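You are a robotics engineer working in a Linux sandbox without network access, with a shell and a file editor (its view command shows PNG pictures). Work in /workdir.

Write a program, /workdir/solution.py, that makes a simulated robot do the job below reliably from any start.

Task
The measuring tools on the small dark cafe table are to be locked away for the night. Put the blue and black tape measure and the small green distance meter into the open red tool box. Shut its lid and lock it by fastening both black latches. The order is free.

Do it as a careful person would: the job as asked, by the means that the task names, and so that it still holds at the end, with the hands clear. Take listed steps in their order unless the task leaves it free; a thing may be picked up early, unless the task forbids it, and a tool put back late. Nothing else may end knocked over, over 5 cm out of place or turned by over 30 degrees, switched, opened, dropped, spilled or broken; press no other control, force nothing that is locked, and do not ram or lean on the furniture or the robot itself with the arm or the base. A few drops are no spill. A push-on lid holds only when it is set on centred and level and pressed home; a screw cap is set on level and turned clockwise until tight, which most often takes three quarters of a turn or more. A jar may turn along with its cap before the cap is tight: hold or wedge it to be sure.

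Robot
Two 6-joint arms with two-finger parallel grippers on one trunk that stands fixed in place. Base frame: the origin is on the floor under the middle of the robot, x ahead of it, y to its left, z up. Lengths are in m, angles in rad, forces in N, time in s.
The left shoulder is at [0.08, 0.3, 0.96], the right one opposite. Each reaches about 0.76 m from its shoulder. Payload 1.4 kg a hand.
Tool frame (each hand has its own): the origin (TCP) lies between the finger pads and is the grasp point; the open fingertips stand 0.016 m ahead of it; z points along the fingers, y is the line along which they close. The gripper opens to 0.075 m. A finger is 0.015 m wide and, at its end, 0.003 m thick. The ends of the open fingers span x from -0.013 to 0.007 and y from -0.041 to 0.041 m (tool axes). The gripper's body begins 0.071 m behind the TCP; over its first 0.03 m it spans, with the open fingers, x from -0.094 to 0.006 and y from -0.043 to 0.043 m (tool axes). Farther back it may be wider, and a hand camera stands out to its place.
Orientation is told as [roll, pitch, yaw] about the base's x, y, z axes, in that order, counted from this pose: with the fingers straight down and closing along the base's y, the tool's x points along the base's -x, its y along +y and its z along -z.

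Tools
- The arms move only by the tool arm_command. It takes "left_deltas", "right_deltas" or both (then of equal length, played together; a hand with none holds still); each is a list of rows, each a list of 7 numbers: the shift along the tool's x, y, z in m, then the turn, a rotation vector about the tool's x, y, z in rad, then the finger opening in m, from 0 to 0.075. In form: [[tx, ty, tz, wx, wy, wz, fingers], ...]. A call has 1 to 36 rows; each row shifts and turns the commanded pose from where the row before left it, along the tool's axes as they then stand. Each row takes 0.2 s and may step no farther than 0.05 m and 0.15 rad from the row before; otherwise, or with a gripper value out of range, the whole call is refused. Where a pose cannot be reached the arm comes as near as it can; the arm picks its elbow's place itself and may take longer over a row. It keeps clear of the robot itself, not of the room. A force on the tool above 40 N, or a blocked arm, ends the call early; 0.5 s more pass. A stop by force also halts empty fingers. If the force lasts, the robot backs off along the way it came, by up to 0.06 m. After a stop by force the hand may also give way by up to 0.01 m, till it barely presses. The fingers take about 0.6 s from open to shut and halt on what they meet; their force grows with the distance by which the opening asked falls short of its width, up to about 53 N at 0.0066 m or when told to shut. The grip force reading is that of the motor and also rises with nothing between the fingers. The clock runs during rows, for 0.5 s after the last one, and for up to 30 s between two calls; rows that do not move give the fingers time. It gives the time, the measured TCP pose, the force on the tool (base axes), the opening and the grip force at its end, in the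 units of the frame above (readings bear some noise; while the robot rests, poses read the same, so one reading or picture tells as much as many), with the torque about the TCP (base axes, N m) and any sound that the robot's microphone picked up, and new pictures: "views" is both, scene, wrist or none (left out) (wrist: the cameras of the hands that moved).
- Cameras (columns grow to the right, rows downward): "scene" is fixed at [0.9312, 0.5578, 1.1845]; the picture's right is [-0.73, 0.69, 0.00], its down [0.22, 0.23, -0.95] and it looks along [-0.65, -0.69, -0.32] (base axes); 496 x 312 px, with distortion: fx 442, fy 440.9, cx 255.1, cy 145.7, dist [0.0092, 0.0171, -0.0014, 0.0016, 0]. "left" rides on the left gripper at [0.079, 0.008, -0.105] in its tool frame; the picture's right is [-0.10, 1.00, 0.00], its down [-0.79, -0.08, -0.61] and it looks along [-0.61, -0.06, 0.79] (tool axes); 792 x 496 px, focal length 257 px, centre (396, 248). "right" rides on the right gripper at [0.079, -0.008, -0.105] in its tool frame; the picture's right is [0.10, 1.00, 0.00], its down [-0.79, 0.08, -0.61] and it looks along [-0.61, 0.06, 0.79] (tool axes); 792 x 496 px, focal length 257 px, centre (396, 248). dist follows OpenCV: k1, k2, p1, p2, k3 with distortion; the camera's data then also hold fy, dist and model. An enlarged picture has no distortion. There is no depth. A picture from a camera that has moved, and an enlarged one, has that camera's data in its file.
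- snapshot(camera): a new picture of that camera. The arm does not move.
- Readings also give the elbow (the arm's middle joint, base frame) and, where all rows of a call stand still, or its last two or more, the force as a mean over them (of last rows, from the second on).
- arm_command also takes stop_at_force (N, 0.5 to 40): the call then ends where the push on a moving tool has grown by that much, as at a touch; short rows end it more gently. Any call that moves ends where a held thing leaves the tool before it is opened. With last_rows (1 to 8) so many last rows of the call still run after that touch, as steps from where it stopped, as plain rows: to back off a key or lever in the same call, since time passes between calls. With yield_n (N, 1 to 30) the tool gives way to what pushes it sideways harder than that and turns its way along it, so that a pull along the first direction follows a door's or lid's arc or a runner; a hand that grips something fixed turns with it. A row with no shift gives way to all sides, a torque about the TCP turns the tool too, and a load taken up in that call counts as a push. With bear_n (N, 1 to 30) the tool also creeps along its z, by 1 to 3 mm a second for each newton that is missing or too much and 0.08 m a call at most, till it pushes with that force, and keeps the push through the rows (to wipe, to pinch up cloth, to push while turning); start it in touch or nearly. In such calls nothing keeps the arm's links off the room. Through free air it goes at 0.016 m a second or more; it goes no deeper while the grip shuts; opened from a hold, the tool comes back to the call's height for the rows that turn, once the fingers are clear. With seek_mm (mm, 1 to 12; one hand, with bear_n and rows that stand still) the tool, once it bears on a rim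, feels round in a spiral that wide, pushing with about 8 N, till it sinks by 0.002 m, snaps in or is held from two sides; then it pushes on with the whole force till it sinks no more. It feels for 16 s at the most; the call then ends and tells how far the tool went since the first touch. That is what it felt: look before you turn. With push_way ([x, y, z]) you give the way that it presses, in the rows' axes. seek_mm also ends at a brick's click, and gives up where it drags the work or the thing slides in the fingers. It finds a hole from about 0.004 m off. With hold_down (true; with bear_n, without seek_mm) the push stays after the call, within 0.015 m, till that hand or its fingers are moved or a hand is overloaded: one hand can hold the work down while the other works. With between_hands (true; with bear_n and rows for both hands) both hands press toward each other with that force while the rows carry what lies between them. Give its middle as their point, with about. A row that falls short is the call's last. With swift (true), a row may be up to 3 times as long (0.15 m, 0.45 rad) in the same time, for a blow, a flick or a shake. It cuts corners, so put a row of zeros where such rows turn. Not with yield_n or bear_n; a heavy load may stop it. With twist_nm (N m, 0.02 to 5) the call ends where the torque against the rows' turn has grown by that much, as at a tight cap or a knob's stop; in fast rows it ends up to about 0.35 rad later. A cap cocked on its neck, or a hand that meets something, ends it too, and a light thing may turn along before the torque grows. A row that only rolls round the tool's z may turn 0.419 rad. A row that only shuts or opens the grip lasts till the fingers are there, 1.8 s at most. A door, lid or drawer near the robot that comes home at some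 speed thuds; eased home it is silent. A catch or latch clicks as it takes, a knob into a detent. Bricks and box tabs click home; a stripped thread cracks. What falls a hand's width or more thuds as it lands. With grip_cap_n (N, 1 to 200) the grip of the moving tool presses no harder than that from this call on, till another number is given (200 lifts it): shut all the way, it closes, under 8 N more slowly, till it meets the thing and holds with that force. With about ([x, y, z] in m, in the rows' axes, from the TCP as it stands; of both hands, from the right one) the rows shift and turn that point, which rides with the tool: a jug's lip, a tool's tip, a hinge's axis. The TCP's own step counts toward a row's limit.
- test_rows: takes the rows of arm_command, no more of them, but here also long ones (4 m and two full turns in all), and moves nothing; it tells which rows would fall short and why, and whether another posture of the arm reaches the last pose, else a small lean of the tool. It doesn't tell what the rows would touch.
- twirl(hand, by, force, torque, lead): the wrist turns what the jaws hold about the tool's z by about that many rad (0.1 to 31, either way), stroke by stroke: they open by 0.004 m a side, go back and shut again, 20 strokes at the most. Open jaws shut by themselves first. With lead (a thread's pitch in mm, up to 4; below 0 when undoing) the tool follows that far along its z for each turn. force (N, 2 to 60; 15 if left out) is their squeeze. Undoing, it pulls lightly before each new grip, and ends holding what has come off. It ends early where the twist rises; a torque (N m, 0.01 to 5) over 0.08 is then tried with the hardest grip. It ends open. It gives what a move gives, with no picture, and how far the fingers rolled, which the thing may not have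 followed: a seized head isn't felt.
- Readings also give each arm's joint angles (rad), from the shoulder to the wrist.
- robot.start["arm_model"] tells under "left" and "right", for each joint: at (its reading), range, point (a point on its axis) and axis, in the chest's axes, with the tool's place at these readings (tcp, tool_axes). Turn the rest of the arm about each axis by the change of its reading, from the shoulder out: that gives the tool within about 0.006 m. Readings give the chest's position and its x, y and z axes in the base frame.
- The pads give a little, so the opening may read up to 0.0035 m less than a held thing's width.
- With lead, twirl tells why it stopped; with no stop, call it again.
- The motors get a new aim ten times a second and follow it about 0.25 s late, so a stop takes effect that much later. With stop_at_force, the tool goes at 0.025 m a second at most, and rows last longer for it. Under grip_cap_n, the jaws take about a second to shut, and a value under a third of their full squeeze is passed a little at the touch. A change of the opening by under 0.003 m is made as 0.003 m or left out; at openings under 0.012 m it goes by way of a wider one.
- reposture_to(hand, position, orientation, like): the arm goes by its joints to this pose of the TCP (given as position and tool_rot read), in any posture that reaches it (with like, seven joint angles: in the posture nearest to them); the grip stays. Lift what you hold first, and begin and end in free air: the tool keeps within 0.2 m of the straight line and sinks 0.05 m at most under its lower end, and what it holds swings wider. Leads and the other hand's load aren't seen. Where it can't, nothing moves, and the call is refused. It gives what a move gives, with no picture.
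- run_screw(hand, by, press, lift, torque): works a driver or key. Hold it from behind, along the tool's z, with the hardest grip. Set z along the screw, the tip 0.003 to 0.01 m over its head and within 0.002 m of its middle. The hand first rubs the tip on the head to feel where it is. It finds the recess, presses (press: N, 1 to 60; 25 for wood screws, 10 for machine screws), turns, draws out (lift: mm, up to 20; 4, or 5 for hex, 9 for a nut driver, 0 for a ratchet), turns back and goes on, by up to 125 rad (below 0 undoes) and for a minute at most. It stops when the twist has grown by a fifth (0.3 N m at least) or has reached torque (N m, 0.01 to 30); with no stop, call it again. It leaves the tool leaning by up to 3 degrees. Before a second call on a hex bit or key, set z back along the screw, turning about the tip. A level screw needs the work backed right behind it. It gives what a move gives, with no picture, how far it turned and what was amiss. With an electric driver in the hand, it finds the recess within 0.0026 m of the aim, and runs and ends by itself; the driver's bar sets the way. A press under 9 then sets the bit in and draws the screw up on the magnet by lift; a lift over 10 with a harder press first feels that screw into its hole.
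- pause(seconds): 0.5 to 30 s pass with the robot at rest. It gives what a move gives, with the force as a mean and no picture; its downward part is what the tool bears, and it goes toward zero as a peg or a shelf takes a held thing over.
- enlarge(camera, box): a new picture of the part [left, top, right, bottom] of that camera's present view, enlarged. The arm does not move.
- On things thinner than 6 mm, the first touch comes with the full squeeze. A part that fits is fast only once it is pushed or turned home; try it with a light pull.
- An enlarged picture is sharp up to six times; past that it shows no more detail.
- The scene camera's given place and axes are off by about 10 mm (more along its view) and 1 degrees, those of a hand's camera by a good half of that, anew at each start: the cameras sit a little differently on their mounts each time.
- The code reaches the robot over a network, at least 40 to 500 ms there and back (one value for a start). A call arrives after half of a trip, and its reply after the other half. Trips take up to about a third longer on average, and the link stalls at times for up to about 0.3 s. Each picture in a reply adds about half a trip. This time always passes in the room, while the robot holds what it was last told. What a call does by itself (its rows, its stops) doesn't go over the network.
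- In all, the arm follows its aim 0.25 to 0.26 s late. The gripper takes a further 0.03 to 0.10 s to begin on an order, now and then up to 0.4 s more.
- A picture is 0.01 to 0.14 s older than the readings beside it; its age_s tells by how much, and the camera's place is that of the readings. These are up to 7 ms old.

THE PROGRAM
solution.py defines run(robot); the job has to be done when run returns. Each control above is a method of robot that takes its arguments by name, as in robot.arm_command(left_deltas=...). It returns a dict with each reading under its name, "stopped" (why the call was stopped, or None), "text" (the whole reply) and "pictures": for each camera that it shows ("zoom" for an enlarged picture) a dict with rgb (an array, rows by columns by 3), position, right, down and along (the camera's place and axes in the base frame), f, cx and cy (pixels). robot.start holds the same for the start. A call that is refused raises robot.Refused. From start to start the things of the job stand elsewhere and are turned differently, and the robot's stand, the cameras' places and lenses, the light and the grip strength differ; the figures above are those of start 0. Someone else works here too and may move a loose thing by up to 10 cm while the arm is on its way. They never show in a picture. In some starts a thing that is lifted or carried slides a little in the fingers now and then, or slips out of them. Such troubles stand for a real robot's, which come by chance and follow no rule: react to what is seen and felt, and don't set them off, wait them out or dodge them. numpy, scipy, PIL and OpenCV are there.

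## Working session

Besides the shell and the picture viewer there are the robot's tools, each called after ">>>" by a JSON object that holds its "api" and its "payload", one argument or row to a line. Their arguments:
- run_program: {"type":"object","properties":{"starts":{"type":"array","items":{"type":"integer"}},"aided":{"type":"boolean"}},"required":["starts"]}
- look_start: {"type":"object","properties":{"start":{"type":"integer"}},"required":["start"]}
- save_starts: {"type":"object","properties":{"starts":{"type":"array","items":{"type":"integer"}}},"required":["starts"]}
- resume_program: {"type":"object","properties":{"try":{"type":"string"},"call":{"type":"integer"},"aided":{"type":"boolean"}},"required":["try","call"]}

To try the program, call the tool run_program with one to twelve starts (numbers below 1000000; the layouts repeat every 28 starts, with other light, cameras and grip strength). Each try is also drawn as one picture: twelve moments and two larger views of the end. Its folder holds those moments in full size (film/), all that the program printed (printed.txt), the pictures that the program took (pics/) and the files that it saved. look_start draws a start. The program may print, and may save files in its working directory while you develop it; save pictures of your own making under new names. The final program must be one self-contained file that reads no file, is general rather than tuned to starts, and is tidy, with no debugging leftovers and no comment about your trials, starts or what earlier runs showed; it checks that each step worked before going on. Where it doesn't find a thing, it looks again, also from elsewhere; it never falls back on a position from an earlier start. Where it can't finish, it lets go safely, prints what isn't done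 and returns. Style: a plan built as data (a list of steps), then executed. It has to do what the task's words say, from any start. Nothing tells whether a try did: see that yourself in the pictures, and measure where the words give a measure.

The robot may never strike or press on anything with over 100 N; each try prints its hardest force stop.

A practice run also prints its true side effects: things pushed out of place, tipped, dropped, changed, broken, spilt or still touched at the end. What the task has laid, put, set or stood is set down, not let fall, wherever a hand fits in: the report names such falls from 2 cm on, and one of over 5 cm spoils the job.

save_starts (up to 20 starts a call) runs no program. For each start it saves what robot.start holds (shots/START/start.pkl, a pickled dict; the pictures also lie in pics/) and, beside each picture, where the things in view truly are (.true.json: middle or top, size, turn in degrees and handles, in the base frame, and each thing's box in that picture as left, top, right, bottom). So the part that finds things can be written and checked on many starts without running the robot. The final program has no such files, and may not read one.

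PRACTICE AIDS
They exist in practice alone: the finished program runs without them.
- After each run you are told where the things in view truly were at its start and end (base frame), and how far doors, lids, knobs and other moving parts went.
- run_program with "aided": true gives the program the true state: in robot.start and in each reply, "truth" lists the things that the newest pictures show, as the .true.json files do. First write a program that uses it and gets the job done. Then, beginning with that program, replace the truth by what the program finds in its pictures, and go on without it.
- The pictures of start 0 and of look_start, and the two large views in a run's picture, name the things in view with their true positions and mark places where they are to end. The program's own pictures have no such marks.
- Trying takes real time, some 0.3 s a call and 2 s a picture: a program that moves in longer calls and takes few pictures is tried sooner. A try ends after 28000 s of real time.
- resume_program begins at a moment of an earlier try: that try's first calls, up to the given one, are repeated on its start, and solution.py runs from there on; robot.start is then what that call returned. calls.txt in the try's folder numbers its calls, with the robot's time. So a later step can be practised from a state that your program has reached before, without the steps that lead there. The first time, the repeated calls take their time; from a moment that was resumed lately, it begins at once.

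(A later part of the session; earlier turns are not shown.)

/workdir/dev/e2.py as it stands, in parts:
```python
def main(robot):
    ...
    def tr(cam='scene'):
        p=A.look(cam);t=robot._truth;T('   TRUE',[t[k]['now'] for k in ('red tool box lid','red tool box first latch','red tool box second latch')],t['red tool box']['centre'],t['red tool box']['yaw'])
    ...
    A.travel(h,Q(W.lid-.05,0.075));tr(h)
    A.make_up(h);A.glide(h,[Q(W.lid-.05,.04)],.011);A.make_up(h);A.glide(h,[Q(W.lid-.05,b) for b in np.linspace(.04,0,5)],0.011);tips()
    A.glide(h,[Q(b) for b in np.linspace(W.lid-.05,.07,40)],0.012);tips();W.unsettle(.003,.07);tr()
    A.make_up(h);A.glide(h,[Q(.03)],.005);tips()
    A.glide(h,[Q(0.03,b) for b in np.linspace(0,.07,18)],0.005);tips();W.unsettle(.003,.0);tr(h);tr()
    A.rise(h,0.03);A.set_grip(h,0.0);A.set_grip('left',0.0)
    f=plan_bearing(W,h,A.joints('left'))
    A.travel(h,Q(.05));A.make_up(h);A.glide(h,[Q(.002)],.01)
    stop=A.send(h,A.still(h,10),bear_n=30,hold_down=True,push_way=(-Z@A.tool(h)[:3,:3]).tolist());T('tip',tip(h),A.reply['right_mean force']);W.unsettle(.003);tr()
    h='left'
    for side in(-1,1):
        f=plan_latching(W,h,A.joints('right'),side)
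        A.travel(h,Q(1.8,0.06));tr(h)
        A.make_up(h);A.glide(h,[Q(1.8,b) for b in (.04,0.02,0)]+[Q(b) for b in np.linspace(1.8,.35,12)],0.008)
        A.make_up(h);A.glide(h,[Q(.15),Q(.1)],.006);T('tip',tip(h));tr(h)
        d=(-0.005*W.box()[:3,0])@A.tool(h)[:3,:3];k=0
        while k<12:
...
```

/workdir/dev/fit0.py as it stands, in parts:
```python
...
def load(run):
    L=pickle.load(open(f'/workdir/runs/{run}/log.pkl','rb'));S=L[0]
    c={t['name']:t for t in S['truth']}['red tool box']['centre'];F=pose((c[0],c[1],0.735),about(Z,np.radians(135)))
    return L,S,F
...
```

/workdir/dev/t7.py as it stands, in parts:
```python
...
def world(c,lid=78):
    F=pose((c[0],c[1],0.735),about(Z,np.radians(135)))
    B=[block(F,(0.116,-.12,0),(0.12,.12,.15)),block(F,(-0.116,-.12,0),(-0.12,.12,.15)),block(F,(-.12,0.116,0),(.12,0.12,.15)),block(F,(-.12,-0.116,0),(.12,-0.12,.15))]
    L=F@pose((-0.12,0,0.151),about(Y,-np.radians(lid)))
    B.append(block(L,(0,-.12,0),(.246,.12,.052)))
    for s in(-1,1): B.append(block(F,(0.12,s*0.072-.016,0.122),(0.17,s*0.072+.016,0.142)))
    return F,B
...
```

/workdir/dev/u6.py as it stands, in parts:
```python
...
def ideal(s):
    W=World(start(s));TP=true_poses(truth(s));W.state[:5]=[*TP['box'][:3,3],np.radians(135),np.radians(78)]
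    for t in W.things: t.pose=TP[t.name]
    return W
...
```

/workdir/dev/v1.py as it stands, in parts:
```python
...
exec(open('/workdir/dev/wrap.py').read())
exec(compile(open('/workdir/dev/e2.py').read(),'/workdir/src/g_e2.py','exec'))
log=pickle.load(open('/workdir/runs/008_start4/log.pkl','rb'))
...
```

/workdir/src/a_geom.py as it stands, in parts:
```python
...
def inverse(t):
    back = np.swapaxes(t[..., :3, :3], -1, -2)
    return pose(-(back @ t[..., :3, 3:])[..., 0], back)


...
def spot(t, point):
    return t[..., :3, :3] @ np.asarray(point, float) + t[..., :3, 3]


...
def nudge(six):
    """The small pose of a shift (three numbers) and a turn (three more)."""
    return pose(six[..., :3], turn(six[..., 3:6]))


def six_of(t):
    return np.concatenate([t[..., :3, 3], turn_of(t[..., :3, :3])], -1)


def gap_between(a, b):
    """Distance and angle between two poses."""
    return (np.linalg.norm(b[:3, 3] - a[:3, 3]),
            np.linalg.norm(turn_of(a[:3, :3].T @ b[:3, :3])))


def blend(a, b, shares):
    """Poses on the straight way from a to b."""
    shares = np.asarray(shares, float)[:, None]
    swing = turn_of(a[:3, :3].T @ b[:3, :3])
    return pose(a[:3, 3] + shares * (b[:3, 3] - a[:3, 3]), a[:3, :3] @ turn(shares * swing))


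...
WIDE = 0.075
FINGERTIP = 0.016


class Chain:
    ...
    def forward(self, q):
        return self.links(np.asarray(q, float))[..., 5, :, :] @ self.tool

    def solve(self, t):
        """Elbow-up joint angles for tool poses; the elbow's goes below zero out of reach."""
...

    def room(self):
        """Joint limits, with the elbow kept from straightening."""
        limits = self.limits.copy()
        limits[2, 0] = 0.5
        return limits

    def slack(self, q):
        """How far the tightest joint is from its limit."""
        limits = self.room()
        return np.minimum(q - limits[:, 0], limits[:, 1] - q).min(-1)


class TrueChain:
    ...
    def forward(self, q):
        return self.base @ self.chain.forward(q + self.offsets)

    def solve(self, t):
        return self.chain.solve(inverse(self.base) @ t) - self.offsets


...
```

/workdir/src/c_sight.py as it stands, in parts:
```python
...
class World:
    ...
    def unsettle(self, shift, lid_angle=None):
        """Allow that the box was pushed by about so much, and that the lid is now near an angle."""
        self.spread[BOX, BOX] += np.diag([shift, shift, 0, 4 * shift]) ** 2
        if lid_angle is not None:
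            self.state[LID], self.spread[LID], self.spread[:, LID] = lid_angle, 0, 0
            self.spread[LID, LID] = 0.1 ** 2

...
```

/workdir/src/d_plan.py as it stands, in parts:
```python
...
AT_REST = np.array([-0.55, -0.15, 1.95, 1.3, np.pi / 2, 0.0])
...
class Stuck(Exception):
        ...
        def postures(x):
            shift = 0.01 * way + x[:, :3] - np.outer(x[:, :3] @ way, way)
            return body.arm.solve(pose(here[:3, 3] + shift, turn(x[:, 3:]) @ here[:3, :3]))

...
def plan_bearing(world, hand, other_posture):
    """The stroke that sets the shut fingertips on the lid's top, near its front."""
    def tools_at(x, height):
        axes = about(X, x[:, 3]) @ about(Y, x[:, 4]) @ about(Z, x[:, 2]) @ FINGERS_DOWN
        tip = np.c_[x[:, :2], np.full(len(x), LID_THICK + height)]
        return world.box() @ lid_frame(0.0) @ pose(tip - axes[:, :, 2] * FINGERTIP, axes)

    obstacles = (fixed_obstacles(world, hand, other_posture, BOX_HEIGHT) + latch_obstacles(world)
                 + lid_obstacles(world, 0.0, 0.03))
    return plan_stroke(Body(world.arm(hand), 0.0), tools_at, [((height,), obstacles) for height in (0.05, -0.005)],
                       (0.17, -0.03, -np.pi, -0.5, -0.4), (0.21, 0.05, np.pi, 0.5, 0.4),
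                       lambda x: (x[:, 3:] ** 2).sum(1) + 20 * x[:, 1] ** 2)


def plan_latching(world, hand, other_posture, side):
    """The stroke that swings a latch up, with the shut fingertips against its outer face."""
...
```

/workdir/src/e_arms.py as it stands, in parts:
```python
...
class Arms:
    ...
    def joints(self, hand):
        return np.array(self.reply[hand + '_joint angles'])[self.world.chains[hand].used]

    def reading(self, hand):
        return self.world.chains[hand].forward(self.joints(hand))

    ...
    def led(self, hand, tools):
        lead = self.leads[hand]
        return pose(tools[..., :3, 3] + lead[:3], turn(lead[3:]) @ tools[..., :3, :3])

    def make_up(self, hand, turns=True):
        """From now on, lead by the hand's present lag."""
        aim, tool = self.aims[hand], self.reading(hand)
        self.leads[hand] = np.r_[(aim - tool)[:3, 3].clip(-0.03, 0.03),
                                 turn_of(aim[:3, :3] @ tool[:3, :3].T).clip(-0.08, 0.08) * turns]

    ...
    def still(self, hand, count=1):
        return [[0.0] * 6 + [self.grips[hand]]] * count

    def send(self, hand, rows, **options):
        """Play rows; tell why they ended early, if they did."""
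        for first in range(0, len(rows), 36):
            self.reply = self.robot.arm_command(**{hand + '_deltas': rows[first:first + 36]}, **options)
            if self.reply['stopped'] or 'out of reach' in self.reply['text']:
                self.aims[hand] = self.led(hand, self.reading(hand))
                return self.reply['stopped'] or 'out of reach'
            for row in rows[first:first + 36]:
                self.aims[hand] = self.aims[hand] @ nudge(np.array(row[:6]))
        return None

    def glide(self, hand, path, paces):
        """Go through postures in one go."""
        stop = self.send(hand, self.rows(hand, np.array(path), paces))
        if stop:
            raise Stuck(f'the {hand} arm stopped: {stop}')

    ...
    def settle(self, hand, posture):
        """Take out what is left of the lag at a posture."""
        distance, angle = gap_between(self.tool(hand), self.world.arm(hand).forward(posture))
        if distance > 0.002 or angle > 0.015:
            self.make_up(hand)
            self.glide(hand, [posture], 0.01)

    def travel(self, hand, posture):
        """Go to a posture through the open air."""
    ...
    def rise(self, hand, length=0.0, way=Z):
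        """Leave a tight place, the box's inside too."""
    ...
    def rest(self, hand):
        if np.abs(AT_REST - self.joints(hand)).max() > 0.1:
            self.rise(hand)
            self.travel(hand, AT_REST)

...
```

```bash
cd /workdir && python3 - <<'E'
p='src/a_geom.py';s=open(p).read()
s=s.replace('''    def room(self):
        """Joint limits''','''    def straining(self, q, force):
        """The joint angles to aim at, for the soft joints to press with the fingertips at a posture."""
        links, tip = self.links(q), spot(self.forward(q), FINGERTIP * Z)
        axes = np.einsum('kij,kj->ki', links[:, :3, :3], self.axes)
        pivots = np.einsum('kij,kj->ki', links[:, :3, :3], self.points) + links[:, :3, 3]
        return q + np.cross(axes, tip - pivots) @ force / JOINT_STIFFNESS

    def room(self):
        """Joint limits''')
s=s.replace("FINGERTIP = 0.016\n","FINGERTIP = 0.016\nJOINT_STIFFNESS = np.array([60.0, 60.0, 60.0, 25.0, 25.0, 10.0])\n")
open(p,'w').write(s)
p='src/d_plan.py';s=open(p).read()
s=s.replace("(0.17, -0.03, -np.pi, -0.5, -0.4), (0.21, 0.05, np.pi, 0.5, 0.4),\n                       lambda x: (x[:, 3:] ** 2).sum(1) + 20 * x[:, 1] ** 2)","(0.04, -0.02, -np.pi, -0.6, -0.5), (0.08, 0.05, np.pi, 0.6, 0.2),\n                       lambda x: 0.5 * x[:, 3] ** 2 + (x[:, 4] + 0.3) ** 2 + 20 * x[:, 1] ** 2)")
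s=s.replace("on the lid's top, near its front.","on the lid's top, behind its handle.")
open(p,'w').write(s)
E
cd dev && export OMP_NUM_THREADS=1 OPENBLAS_NUM_THREADS=1 && cat > u7.py <<'E'
from u6 import *
seen=set()
for s in range(28):
    W=ideal(s);c=tuple(W.state[:2])
    if c in seen: continue
    seen.add(c);h='right';arm=W.arm(h)
    W.state[LID]=0;f=plan_bearing(W,h,AT_REST);Q=np.array([arm.solve(f(z)) for z in(.05,0)]);print(s,'   bear',arm.slack(Q),(inverse(W.box())@f(0))[:3,2:].T.ravel(),Q[1])
    for F in((10,0,-28),(20,0,-26)):
        q=W.chains[h].straining(Q[1],W.box()[:3,:3]@F);print('      ',q,arm.slack(q),spot(inverse(W.box())@arm.forward(q),(0,0,.016)))
E
python3 u7.py
```

```text
0    bear [0.23 0.47] [ 0.04 -0.41 -0.91 -0.08  0.04  0.21] [0.09 0.75 1.02 1.07 1.27 1.35]
       [0.17 0.98 1.19 1.19 1.32 1.29] 0.34325757526392464 [0.01 0.1  0.05]
       [0.24 0.97 1.2  1.25 1.25 1.27] 0.28990681927397155 [0.05 0.1  0.06]
2    bear [0.2  0.48] [-0.07 -0.56 -0.82 -0.07  0.06  0.21] [0.08 0.81 0.98 0.83 1.25 1.12]
       [0.16 1.06 1.17 1.   1.28 1.04] 0.538043241846924 [0.04 0.13 0.01]
       [0.24 1.05 1.18 1.05 1.22 1.04] 0.49063055180910475 [0.09 0.12 0.03]
3    bear [0.2  0.42] [ 0.09 -0.37 -0.92 -0.08  0.03  0.21] [0.04 0.7  1.11 1.12 1.24 1.3 ]
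       [0.11 0.91 1.27 1.22 1.3  1.25] 0.31330548753379883 [0.   0.08 0.07]
       [0.18 0.9  1.29 1.28 1.24 1.23] 0.2539988700102149 [0.04 0.08 0.08]
5    bear [0.22 0.5 ] [ 0.03 -0.56 -0.82 -0.07  0.04  0.21] [0.01 0.79 1.   0.91 1.14 0.97]
       [0.09 1.04 1.18 1.05 1.19 0.9 ] 0.4815660718159025 [0.03 0.1  0.04]
       [0.17 1.02 1.19 1.11 1.13 0.9 ] 0.42748581094700433 [0.08 0.09 0.05]
7    bear [0.23 0.51] [ 0.1  -0.46 -0.89 -0.07  0.05  0.21] [0.22 0.77 1.01 1.   1.24 1.3 ]
       [0.31 1.01 1.18 1.13 1.28 1.23] 0.40905105991848356 [0.01 0.12 0.04]
       [0.39 0.99 1.19 1.17 1.21 1.23] 0.36731863074902416 [0.06 0.12 0.05]
8    bear [0.2  0.44] [ 0.13 -0.38 -0.91 -0.08  0.03  0.21] [0.18 0.74 1.04 1.1  1.24 1.38]
       [0.26 0.97 1.2  1.21 1.29 1.32] 0.3272700410074332 [0.   0.09 0.06]
       [0.34 0.96 1.21 1.26 1.22 1.31] 0.2799624810367496 [0.05 0.09 0.07]
9    bear [0.22 0.5 ] [ 0.01 -0.5  -0.87 -0.07  0.06  0.21] [0.14 0.78 1.   0.93 1.26 1.23]
       [0.22 1.03 1.18 1.08 1.29 1.16] 0.45519923371187954 [0.02 0.13 0.03]
       [0.3  1.01 1.19 1.13 1.23 1.16] 0.4090448386816332 [0.07 0.12 0.04]
```

```bash
cd /workdir && python3 - <<'E'
p='src/e_arms.py';s=open(p).read()
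a=s.index('    def send(');b=s.index('    def glide')
s=s[:a]+'''    def play(self, rows):
        """Play rows, for one hand or for both; tell why they ended early, if they did."""
        count = max(map(len, rows.values()))
        rows = {hand: own + self.still(hand, count - len(own)) for hand, own in rows.items()}
        for first in range(0, count, 36):
            self.reply = self.robot.arm_command(**{hand + '_deltas': rows[hand][first:first + 36] for hand in rows})
            stop = self.reply['stopped'] or ('out of reach' if 'out of reach' in self.reply['text'] else None)
            for hand in rows:
                for row in rows[hand][first:first + 36]:
                    self.aims[hand] = self.aims[hand] @ nudge(np.array(row[:6]))
                if stop:
                    self.aims[hand] = self.led(hand, self.reading(hand))
            if stop:
                return stop
        return None

    def send(self, hand, rows):
        return self.play({hand: rows})

    def strain(self, postures, forces):
        """Let the fingertips, which touch something at these postures, press on it with these forces."""
        rows = {}
        for hand, force in forces.items():
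            aim, chain = self.aims[hand], self.world.chains[hand]
            goal = self.led(hand, chain.forward(chain.straining(postures[hand], force)))
            rows[hand] = (aim, goal)
        count = max(int(max(gap_between(*ends)[0], 0.29 * gap_between(*ends)[1]) / 0.012) + 2 for ends in rows.values())
        for hand, ends in rows.items():
            way = blend(*ends, np.linspace(0, 1, count + 1))
            rows[hand] = [[*six.tolist(), self.grips[hand]] for six in six_of(inverse(way[:-1]) @ way[1:])]
            rows[hand] += self.still(hand, 2)
        return self.play(rows)

'''+s[b:]
open(p,'w').write(s)
p='dev/e2.py';s=open(p).read()
a=s.index("    stop=A.send(h,A.still(h,10),bear_n")
s=s[:a]+'''    B=W.box()[:3,:3];anch={'right':Q(-.002)}
    def show():
        T('tip',tip('left'),np.array(A.reply.get('left_mean force',A.reply['left_force']))@B,tip('right'),np.array(A.reply.get('right_mean force',A.reply['right_force']))@B,'dq',(A.joints('right')-anch['right'])*1000)
    hold=lambda f:B@(3+.55*f,0,-10-.55*f)
    A.strain(anch,{'right':hold(0)});show();W.unsettle(.003);tr()
    h='left'
    for side in(-1,1):
        f=plan_latching(W,h,A.joints('right'),side)
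        A.travel(h,Q(1.8,0.06));tr(h)
        A.make_up(h);A.glide(h,[Q(1.8,b) for b in (.04,0.02,0)]+[Q(b) for b in np.linspace(1.8,.25,12)]+[Q(.1,.012)],0.008)
        A.settle(h,Q(.1,.012));T('tip',tip(h));A.make_up(h);A.glide(h,[Q(.1)],.006);T('tip',tip(h));tr(h);anch[h]=Q(.1)
        for F in range(6,31,3):
            stop=A.strain(anch,{'left':B@(-F,0,0),'right':hold(F)});show();W.unsettle(.002);tr(h)
            if stop or 'click' in A.reply['text'] and F>(20 if side>0 else 0): break
        A.strain(anch,{'left':B@(0,0,0),'right':hold(0)});show()
        A.glide(h,[Q(0,b) for b in (.02,.04,.06)],0.012);W.latches[side]=0;tr(h);tr()
    A.strain(anch,{'right':np.zeros(3)});A.rise('right',.05);A.rest('right');A.rest('left');tr()
'''
open(p,'w').write(s)
E
```

```text
(no output)
```

>>> {"api": "run_program", "payload": {
  "starts": [4,2],
  "aided": true
}}

```text
start 4: the program ran to its end; ended at 173 s after 82 calls; force stops 0; side effects: none; picture: runs/011_start4/film.png
truly, at the start (base frame, m): tape measure middle [0.312, 0.024, 0.768], turned -160.0 degrees; laser distance meter middle [0.39, 0.214, 0.749], turned -103.0 degrees; red tool box lid middle [0.615, -0.162, 1.009], turned to 78.0 degrees (shut 0.0, open 100.0); red tool box first latch middle [0.477, 0.077, 0.863], turned to 80.0 degrees (shut 0.0, open 80.0); red tool box second latch middle [0.375, -0.024, 0.863], turned to 80.0 degrees (shut 0.0, open 80.0); measure key middle [0.375, 0.218, 0.768], slid to -0.0 (shut 0.0, open 0.004); work glove middle [0.614, 0.3, 0.764]; red tool box middle [0.53, -0.078, 0.81], turned -135.0 degrees; work glove middle [0.692, 0.379, 0.764]; open screw box middle [0.715, 0.164, 0.809], turned 135.0 degrees; chipboard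 offcut middle [0.732, 0.279, 0.743], turned 137.0 degrees; open screw box middle [0.82, 0.242, 0.804], turned -130.0 degrees; black flask middle [0.507, -0.709, 1.015], turned 135.0 degrees; crumpled cloth middle [0.723, -0.595, 0.902], turned 165.0 degrees
truly, at the end (base frame, m): tape measure middle [0.312, 0.024, 0.768], turned -160.0 degrees; laser distance meter middle [0.39, 0.214, 0.749], turned -103.0 degrees; red tool box lid middle [0.53, -0.077, 0.911], turned to -0.0 degrees (shut 0.0, open 100.0); red tool box first latch middle [0.49, 0.064, 0.885], turned to 0.0 degrees (shut 0.0, open 80.0); red tool box second latch middle [0.388, -0.038, 0.885], turned to 0.0 degrees (shut 0.0, open 80.0); measure key middle [0.375, 0.218, 0.768], slid to -0.0 (shut 0.0, open 0.004); black flask middle [0.507, -0.709, 1.015], turned 135.0 degrees
truly, parts that move: red tool box lid turns from 0 (shut) to 100 (open) degrees: 78 at the start, -0 to 78 on the way, -0 at the end; red tool box first latch turns from 0 (shut) to 80 (open) degrees: 80 at the start, 0 to 80 on the way, 0 at the end; red tool box second latch turns from 0 (shut) to 80 (open) degrees: 80 at the start, 0 to 80 on the way, 0 at the end; measure key slides from 0 (shut) to 4 (open) mm: -0 at the start, -0 to -0 on the way, -0 at the end

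start 2: the program ran to its end; ended at 156 s after 76 calls; force stops 0; side effects: none; picture: runs/011_start2/film.png
truly, at the start (base frame, m): tape measure middle [0.497, 0.069, 0.768], turned -116.0 degrees; laser distance meter middle [0.438, 0.132, 0.749], turned -55.0 degrees; red tool box lid middle [0.686, -0.162, 1.009], turned to 78.0 degrees (shut 0.0, open 100.0); red tool box first latch middle [0.548, 0.077, 0.863], turned to 80.0 degrees (shut 0.0, open 80.0); red tool box second latch middle [0.446, -0.024, 0.863], turned to 80.0 degrees (shut 0.0, open 80.0); measure key middle [0.426, 0.123, 0.768], slid to -0.0 (shut 0.0, open 0.004); work glove middle [0.685, 0.3, 0.764]; red tool box middle [0.601, -0.078, 0.81], turned -135.0 degrees; work glove middle [0.763, 0.379, 0.764]; open screw box middle [0.786, 0.164, 0.809], turned 135.0 degrees; chipboard offcut middle [0.803, 0.279, 0.743], turned 137.0 degrees
truly, at the end (base frame, m): tape measure middle [0.497, 0.069, 0.768], turned -116.0 degrees; laser distance meter middle [0.438, 0.132, 0.749], turned -55.0 degrees; red tool box lid middle [0.601, -0.077, 0.911], turned to -0.0 degrees (shut 0.0, open 100.0); red tool box first latch middle [0.561, 0.064, 0.885], turned to 0.0 degrees (shut 0.0, open 80.0); red tool box second latch middle [0.46, -0.038, 0.885], turned to 0.0 degrees (shut 0.0, open 80.0); measure key middle [0.426, 0.123, 0.768], slid to -0.0 (shut 0.0, open 0.004)
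truly, parts that move: red tool box lid turns from 0 (shut) to 100 (open) degrees: 78 at the start, -0 to 78 on the way, -0 at the end; red tool box first latch turns from 0 (shut) to 80 (open) degrees: 80 at the start, 0 to 80 on the way, 0 at the end; red tool box second latch turns from 0 (shut) to 80 (open) degrees: 80 at the start, 0 to 80 on the way, 0 at the end; measure key slides from 0 (shut) to 4 (open) mm: -0 at the start, -0 to -0 on the way, -0 at the end
```

```bash
cd /workdir && for s in 4 2; do echo == $s; grep -v -E 'confirm|discover' runs/011_start$s/trace.txt | sed -n '15,400p' | grep -E 'TRUE|tip |heard|stop|reach' | sed -e 's/^#\([0-9]*\) .*o0[.0-9]* /#\1/' | cut -c1-190 | tr '\n' '|' | sed -e 's/|   TRUE/ T/g' | tr '|' '\n' | sed -e 's/\([0-9]\)\.[0-9]* /\1 /g; s/  */ /g' | cut -c1-200; done
```

```text
== 4
 TRUE [78.0, 80.0, 80.0] [0.53, -0.078, 0.81] -135 T [6.2, 80.0, 80.0] [0.53, -0.078, 0.81] -135 T [-0.0, 80.0, 80.0] [0.53, -0.078, 0.81] -135 T [-0.0, 80.0, 80.0] [0.53, -0.078, 0.81] -135.0
tip [ 550 -129 225.74] [-0 -0 -0.13] [-73 34 199.66] [-3 2 15.78] dq [ -3 8 -12 11 -29 -2.58] T [-0.0, 80.0, 80.0] [0.53, -0.078, 0.81] -135 T [-0.0, 80.0, 80.0] [0.53, -0.078, 0.81] -135.0
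tip [146 -70 163.85]
tip [134 -73 174.29] T [-0.0, 0.1, 80.0] [0.53, -0.078, 0.81] -135.0
tip [126 -73 183.41] [2 1 0.74] [-70 34 198.27] [-3 7 18.48] dq [ -1 10 -9 11 -36 -13.58] T [-0.0, 0.1, 80.0] [0.53, -0.078, 0.81] -135.0
tip [122 -71 188.12] [2 0 0.21] [-69 35 196.85] [-4 8 20.43] dq [ -0 8 -0 8 -38 -13.58] T [-0.0, 0.1, 80.0] [0.53, -0.078, 0.81] -135.0
tip [121 -70 188.98] [5 1 1.17] [-68 36 194.64] [-7 8 23.66] dq [ -0 15 -5 15 -38 -16.58] T [-0.0, 0.1, 80.0] [0.53, -0.078, 0.81] -135.0
tip [121 -69 188.22] [10 1 1.38] [-67 36 191.36] [-10 7 26.04] dq [ 1 8 20 -7 -39 -16.58] T [-0.0, 0.1, 80.0] [0.53, -0.078, 0.81] -135.0
tip [120 -69 189.05] [13 1 2.09] [-65 35 189.71] [-11 8 28.25] dq [ 3 13 18 -7 -41 -20.58] T [-0.0, 0.1, 80.0] [0.53, -0.078, 0.81] -135.0
#50stopped in row 5 (right hand): the arm was blocked (hand on something outside); the commanded pose is now the measured one stops so far: 1 stopped in row 5 (right hand): the arm was block
tip [122 -69 187.41] [15 0 -2.81] [-71 30 203.52] [-9 14 28.25] dq [ -0 -7 11 -30 -45 -20.58] T [-0.0, 0.1, 80.0] [0.53, -0.078, 0.81] -135.0
#52 stops so far: 1 <main>
tip [128 -70 175.54] [-2 -0 2.31] [-71 31 198.34] [-2 3 15.98] dq [ -0 1 11 -23 -39 -11.58]
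#53 stops so far: 1 <main> T [-0.0, 0.0, 80.0] [0.53, -0.078, 0.81] -135 T [-0.0, 0.0, 80.0] [0.53, -0.078, 0.81] -135.0
#56 stops so far: 1 <main> T [-0.0, 0.0, 80.0] [0.53, -0.078, 0.81] -135.0
#58 stops so far: 1 <main>
#59 stops so far: 1 <main>
tip [147 71 165.38]
#60 stops so far: 1 <main>
tip [134 71 173.83] T [-0.0, 0.0, 6.4] [0.53, -0.078, 0.81] -135.0
#62 heard: click stops so far: 1 <main>
tip [124 67 181.66] [ 1 -0 -0.01] [-69 31 195.59] [-6 5 20.66] dq [ 1 -3 32 -35 -45 -9.58] T [-0.0, 0.0, 0.1] [0.53, -0.078, 0.81] -135.0
#64 stops so far: 1 <main>
tip [121 67 186.15] [ 4 -0 1 ] [-68 31 195.47] [-6 7 22.07] dq [ 3 -0 27 -30 -46 -11.58] T [-0.0, 0.0, 0.1] [0.53, -0.078, 0.81] -135.0
#66 stops so far: 1 <main>
tip [121 65 186.08] [7 0 0.49] [-67 31 193 ] [-9 6 24.93] dq [ 5 1 30 -35 -46 -14.58] T [-0.0, 0.0, 0.1] [0.53, -0.078, 0.81] -135.0
#68 stops so far: 1 <main>
tip [121 67 186.32] [12 0 0.85] [-66 33 190.07] [-7 10 24.82] dq [ 6 8 32 -37 -48 -18.58] T [-0.0, 0.0, 0.1] [0.53, -0.078, 0.81] -135.0
#70stopped in row 5 (right hand): the arm was blocked (hand on something outside); the commanded pose is now the measured one stops so far: 2 stopped in row 5 (right hand): the arm was block
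tip [124 68 183.48] [16 1 2.11] [-69 27 203.18] [-10 11 28.29] dq [ 6 -14 34 -70 -55 -16.58] T [-0.0, 0.0, 0.1] [0.53, -0.078, 0.81] -135.0
#72 stops so far: 2 <main>
tip [129 68 174.11] [-1 -1 0.76] [-70 27 198.68] [-2 2 15 ] dq [ 6 1 18 -47 -50 -7.58]
#73 stops so far: 2 <main> T [-0.0, 0.0, 0.0] [0.53, -0.078, 0.81] -135 T [-0.0, 0.0, 0.0] [0.53, -0.078, 0.81] -135.0
#76 stops so far: 2 <main>
#77 stops so far: 2 <main>
#78 stops so far: 2 <main>
#79 stops so far: 2 <main>
#80 stops so far: 2 <main>
#81 stops so far: 2 <main> T [-0.0, 0.0, 0.0] [0.53, -0.078, 0.81] -135.0
== 2
 TRUE [78.0, 80.0, 80.0] [0.601, -0.078, 0.81] -135 T [5.6, 80.0, 80.0] [0.601, -0.078, 0.81] -135 T [-0.0, 80.0, 80.0] [0.601, -0.078, 0.81] -135 T [-0.0, 80.0, 80.0] [0.601, -0.078, 0.81] -135.0
tip [596 -76 232 ] [-0 1 -0.87] [-68 42 196.67] [ 0 6 12.91] dq [ -1 9 1 -26 -24 -6 ] T [-0.0, 80.0, 80.0] [0.601, -0.078, 0.81] -135 T [-0.0, 80.0, 80.0] [0.601, -0.078, 0.81] -135.0
tip [142 -69 169.18]
#37 heard: click <main>
tip [131 -73 180.04] T [-0.0, 0.1, 80.0] [0.601, -0.078, 0.81] -135.0
tip [124 -70 186.17] [ 2 0 -0.53] [-64 40 194.95] [-5 5 19.25] dq [ 0 14 1 -26 -35 -10 ] T [-0.0, 0.1, 80.0] [0.601, -0.078, 0.81] -135.0
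tip [121 -69 189.72] [5 1 1.66] [-62 41 192.49] [-4 8 20.02] dq [ 2 11 15 -34 -36 -13 ] T [-0.0, 0.1, 80.0] [0.601, -0.078, 0.81] -135.0
tip [121 -68 189.84] [9 0 0.55] [-60 41 191.27] [-5 9 21.94] dq [ 4 12 19 -38 -40 -15 ] T [-0.0, 0.1, 80.0] [0.601, -0.078, 0.81] -135.0
tip [121 -68 190.83] [11 0 0 ] [-59 41 189 ] [-8 8 25.04] dq [ 5 14 22 -43 -40 -20 ] T [-0.0, 0.1, 80.0] [0.601, -0.078, 0.81] -135.0
#47stopped in row 5 (right hand): the arm was blocked (hand on something outside); the commanded pose is now the measured one stops so far: 1 stopped in row 5 (right hand): the arm was block
tip [123 -67 189.41] [17 1 0 ] [-60 35 202.37] [-6 10 24.65] dq [ 5 -2 22 -71 -56 -25 ] T [-0.0, 0.1, 80.0] [0.601, -0.078, 0.81] -135.0
#49 stops so far: 1 <main>
tip [129 -68 176.46] [-0 0 0.83] [-60 37 195.46] [-0 3 14.12] dq [ 7 14 10 -52 -49 -10 ]
#50 stops so far: 1 <main> T [-0.0, 0.0, 80.0] [0.601, -0.078, 0.81] -135 T [-0.0, 0.0, 80.0] [0.601, -0.078, 0.81] -135.0
#53 stops so far: 1 <main> T [-0.0, 0.0, 80.0] [0.601, -0.077, 0.81] -135.0
#55 stops so far: 1 <main>
#56 stops so far: 1 <main>
tip [143 70 168.52]
#57 stops so far: 1 <main>
tip [135 72 175.49] T [-0.0, 0.0, 5.8] [0.601, -0.078, 0.81] -135.0
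#59 heard: click stops so far: 1 <main>
tip [126 70 184.51] [3 0 0.75] [-59 35 191.78] [-4 4 19.07] dq [ 9 16 22 -62 -54 -6 ] T [-0.0, 0.0, 0.0] [0.601, -0.078, 0.81] -135.0
#61 stops so far: 1 <main>
tip [120 69 192.26] [ 2 0 -0.33] [-58 35 191.16] [-2 8 19.79] dq [ 11 18 20 -60 -54 -8 ] T [-0.0, 0.0, 0.0] [0.601, -0.078, 0.81] -135.0
#63 stops so far: 1 <main>
tip [120 68 192.15] [6 0 1.76] [-58 34 190 ] [-6 6 23.06] dq [ 12 11 40 -80 -56 -8 ] T [-0.0, 0.0, 0.0] [0.601, -0.078, 0.81] -135.0
#65stopped in row 5 (right hand): the arm was blocked (hand on something outside); the commanded pose is now the measured one stops so far: 2 stopped in row 5 (right hand): the arm was block
tip [120 68 191.08] [ 9 -0 1.33] [-59 29 201.78] [-7 8 24.06] dq [ 12 -2 40 -109 -73 -8 ] T [-0.0, 0.0, 0.0] [0.601, -0.077, 0.81] -135.0
#67 stops so far: 2 <main>
tip [129 70 175.08] [-0 -0 2.58] [-58 29 196.02] [ 2 3 11.63] dq [ 16 23 1 -62 -62 -4 ]
#68 stops so far: 2 <main> T [-0.0, 0.0, 0.0] [0.601, -0.077, 0.81] -135 T [-0.0, 0.0, 0.0] [0.601, -0.077, 0.81] -135.0
#71 stops so far: 2 <main>
#72 stops so far: 2 <main>
#73 stops so far: 2 <main>
#74 stops so far: 2 <main>
#75 stops so far: 2 <main> T [-0.0, 0.0, 0.0] [0.601, -0.077, 0.81] -135.0
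```

View /workdir/runs/011_start2/film.png

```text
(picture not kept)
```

```bash
cd /workdir && grep -v -E 'confirm|discover' runs/011_start4/trace.txt | sed -n '/^#3[2-9]/p;/^#5[7-9]/p;/^#6[0-2]/p' | cut -c1-170; grep -v -E 'confirm|discover' runs/011_start2/trace.txt | sed -n '/^#3[4-9]/p' | cut -c1-170; python3 - <<'E'
import pickle,numpy as np
np.set_printoptions(precision=1,suppress=True,linewidth=150)
log=pickle.load(open('/workdir/runs/011_start4/log.pkl','rb'))
for n in (38,39,40,60,62):
    if log[n][0]=='arm_command': print(n,np.array(log[n][1]['left_deltas'])[-6:,:6].ravel()*1000)
print(log[50][2]['text'][-700:])
E
cd runs/011_start4; ls ov | tr '\n' ' '
```

```text
#32 t89 r n9 p[ 55.25 -15.57  94.89] F[ 0.1 -5.3 15.4] o0.0   <main>
#33 look scene True [138.     0.83   0.25] box [525.76 -72.61 740.1 ] [135.79  -0.11]  <main/tr>
#34 t94 l n17 p[42.02 13.22 85.88] F[1.3 1.5 2.6] o0.0   <main>
#35 look left True [67.    0.99  0.79] box [525.77 -72.58 739.73] [135.74  -0.1 ]  <main/tr>
#36 t100 l n20 p[45.85  8.53 89.39] F[ 2.8 -0.4 -2.3] o0.0   <main>
#37 t101 l n3 p[46.26  8.48 90.54] F[ 1.8  0.8 -2.7] o0.0   <main>
#38 t103 l n3 p[47.2   7.89 91.49] F[-2.6  1.5  1.5] o0.0   <main>
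#39 look left True [46.    0.96  1.67] box [525.7  -72.5  739.53] [135.67  -0.1 ]  <main/tr>
#57 look left True [148.     0.97   1.54] box [525.31 -71.95 739.34] [135.56  -0.06]  <main/tr>
#58 t133 l n22 p[36.33 -1.6  89.77] F[ 3.3 -0.8 -3.6] o0.0  stops so far: 1  <main>
#59 t134 l n2 p[36.33 -1.5  90.83] F[ 2.5 -0.8 -2.2] o0.0  stops so far: 1  <main>
#60 t136 l n4 p[37.21 -2.37 91.64] F[-1.4  2.1  2.6] o0.0  stops so far: 1  <main>
#61 look left True [105.     0.9    0.69] box [525.3  -71.89 739.34] [135.55  -0.06]  <main/tr>
#62 t139 l n6 p[38.17 -2.78 92.45] F[ 0.1  1.1 -0.8] o0.0  heard: click stops so far: 1  <main>
#34 look left True [53.    0.96  0.81] box [582.7  -77.9  735.31] [135.43   0.24]  <main/tr>
#35 t94 l n20 p[52.55  8.33 88.23] F[ 3.2  0.4 -4.2] o0.0   <main>
#36 t96 l n4 p[53.26  7.88 91.27] F[-0.4  0.5 -2.2] o0.0   <main>
#37 t97 l n3 p[54.29  7.35 92.36] F[-2.6  0.5  1.4] o0.0  heard: click  <main>
#38 look left True [41.    0.85  0.61] box [583.01 -77.33 735.25] [135.46   0.3 ]  <main/tr>
#39 t99 l n6 p[54.58  6.63 93.  ] F[-2.6  1.3  0. ] o0.0   <main>
38 [-0.9  0.   6.  -1.1 -1.9  1.1 -0.9  0.   6.  -1.1 -1.9  1.1  0.   0.   0.   0.   0.   0. ]
40 [-1.1 -2.9  1.8  7.9 -2.7  5.2 -1.1 -2.9  1.9  7.9 -2.7  5.2 -1.1 -2.9  1.9  7.9 -2.7  5.2 -1.1 -2.9  1.9  7.9 -2.7  5.2  0.   0.   0.   0.   0.
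  0.   0.   0.   0.   0.   0.   0. ]
60 [-0.7  0.1  4.2 -2.8  2.  -1.1 -0.7  0.1  4.2 -2.8  2.  -1.1 -0.7  0.1  4.2 -2.8  2.  -1.1  0.   0.   0.   0.   0.   0. ]
62 [-1.8 -4.   1.5 11.2 -5.3  2.7 -1.8 -4.   1.5 11.2 -5.3  2.7 -1.8 -3.9  1.6 11.2 -5.3  2.7 -1.8 -3.9  1.7 11.2 -5.3  2.7  0.   0.   0.   0.   0.
  0.   0.   0.   0.   0.   0.   0. ]
t_position: [0.5543, -0.152, 0.9524]
right_tool_rot: [0.45, 0.206, -1.013]
right_force: [-1.5, -0.8, 2.1]
right_mean force: [-3.43, -16.42, 28.25]
right_moment: [-0.07, -0.02, 0.04]
right_opening: 0.0
right_grip_force: 39.8
right_joint angles: [0.099, 0.738, 0.0, 1.054, 1.012, 1.204, 1.223]
right_elbow: [0.2571, -0.28, 1.155]
left joints allow a turn about the tool's z of: [3.142, -0.873]
right joints allow a turn about the tool's z of: [0.698, -3.316]
chest position: [-0.0, 0.0, 0.96]
chest axes: [[1.0, 0.0001, 0.0], [-0.0001, 1.0, 0.0], [0.0, 0.0, 1.0]]
stops so far: 1
stopped in row 5 (right hand): the arm was blocked (hand on something outside); the commanded pose is now the measured one
002l.jpg 004l.jpg 006l.jpg 010r.jpg 012r.jpg 014r.jpg 016r.jpg 021s.jpg 024r.jpg 025s.jpg 033s.jpg 035l.jpg 039l.jpg 041l.jpg 043l.jpg 045l.jpg 047l.jpg 049l.jpg 051l.jpg 054l.jpg 055s.jpg 057l.jpg 061l.jpg 063l.jpg 065l.jpg 067l.jpg 069l.jpg 071l.jpg 074l.jpg 075s.jpg 082s.jpg 
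```

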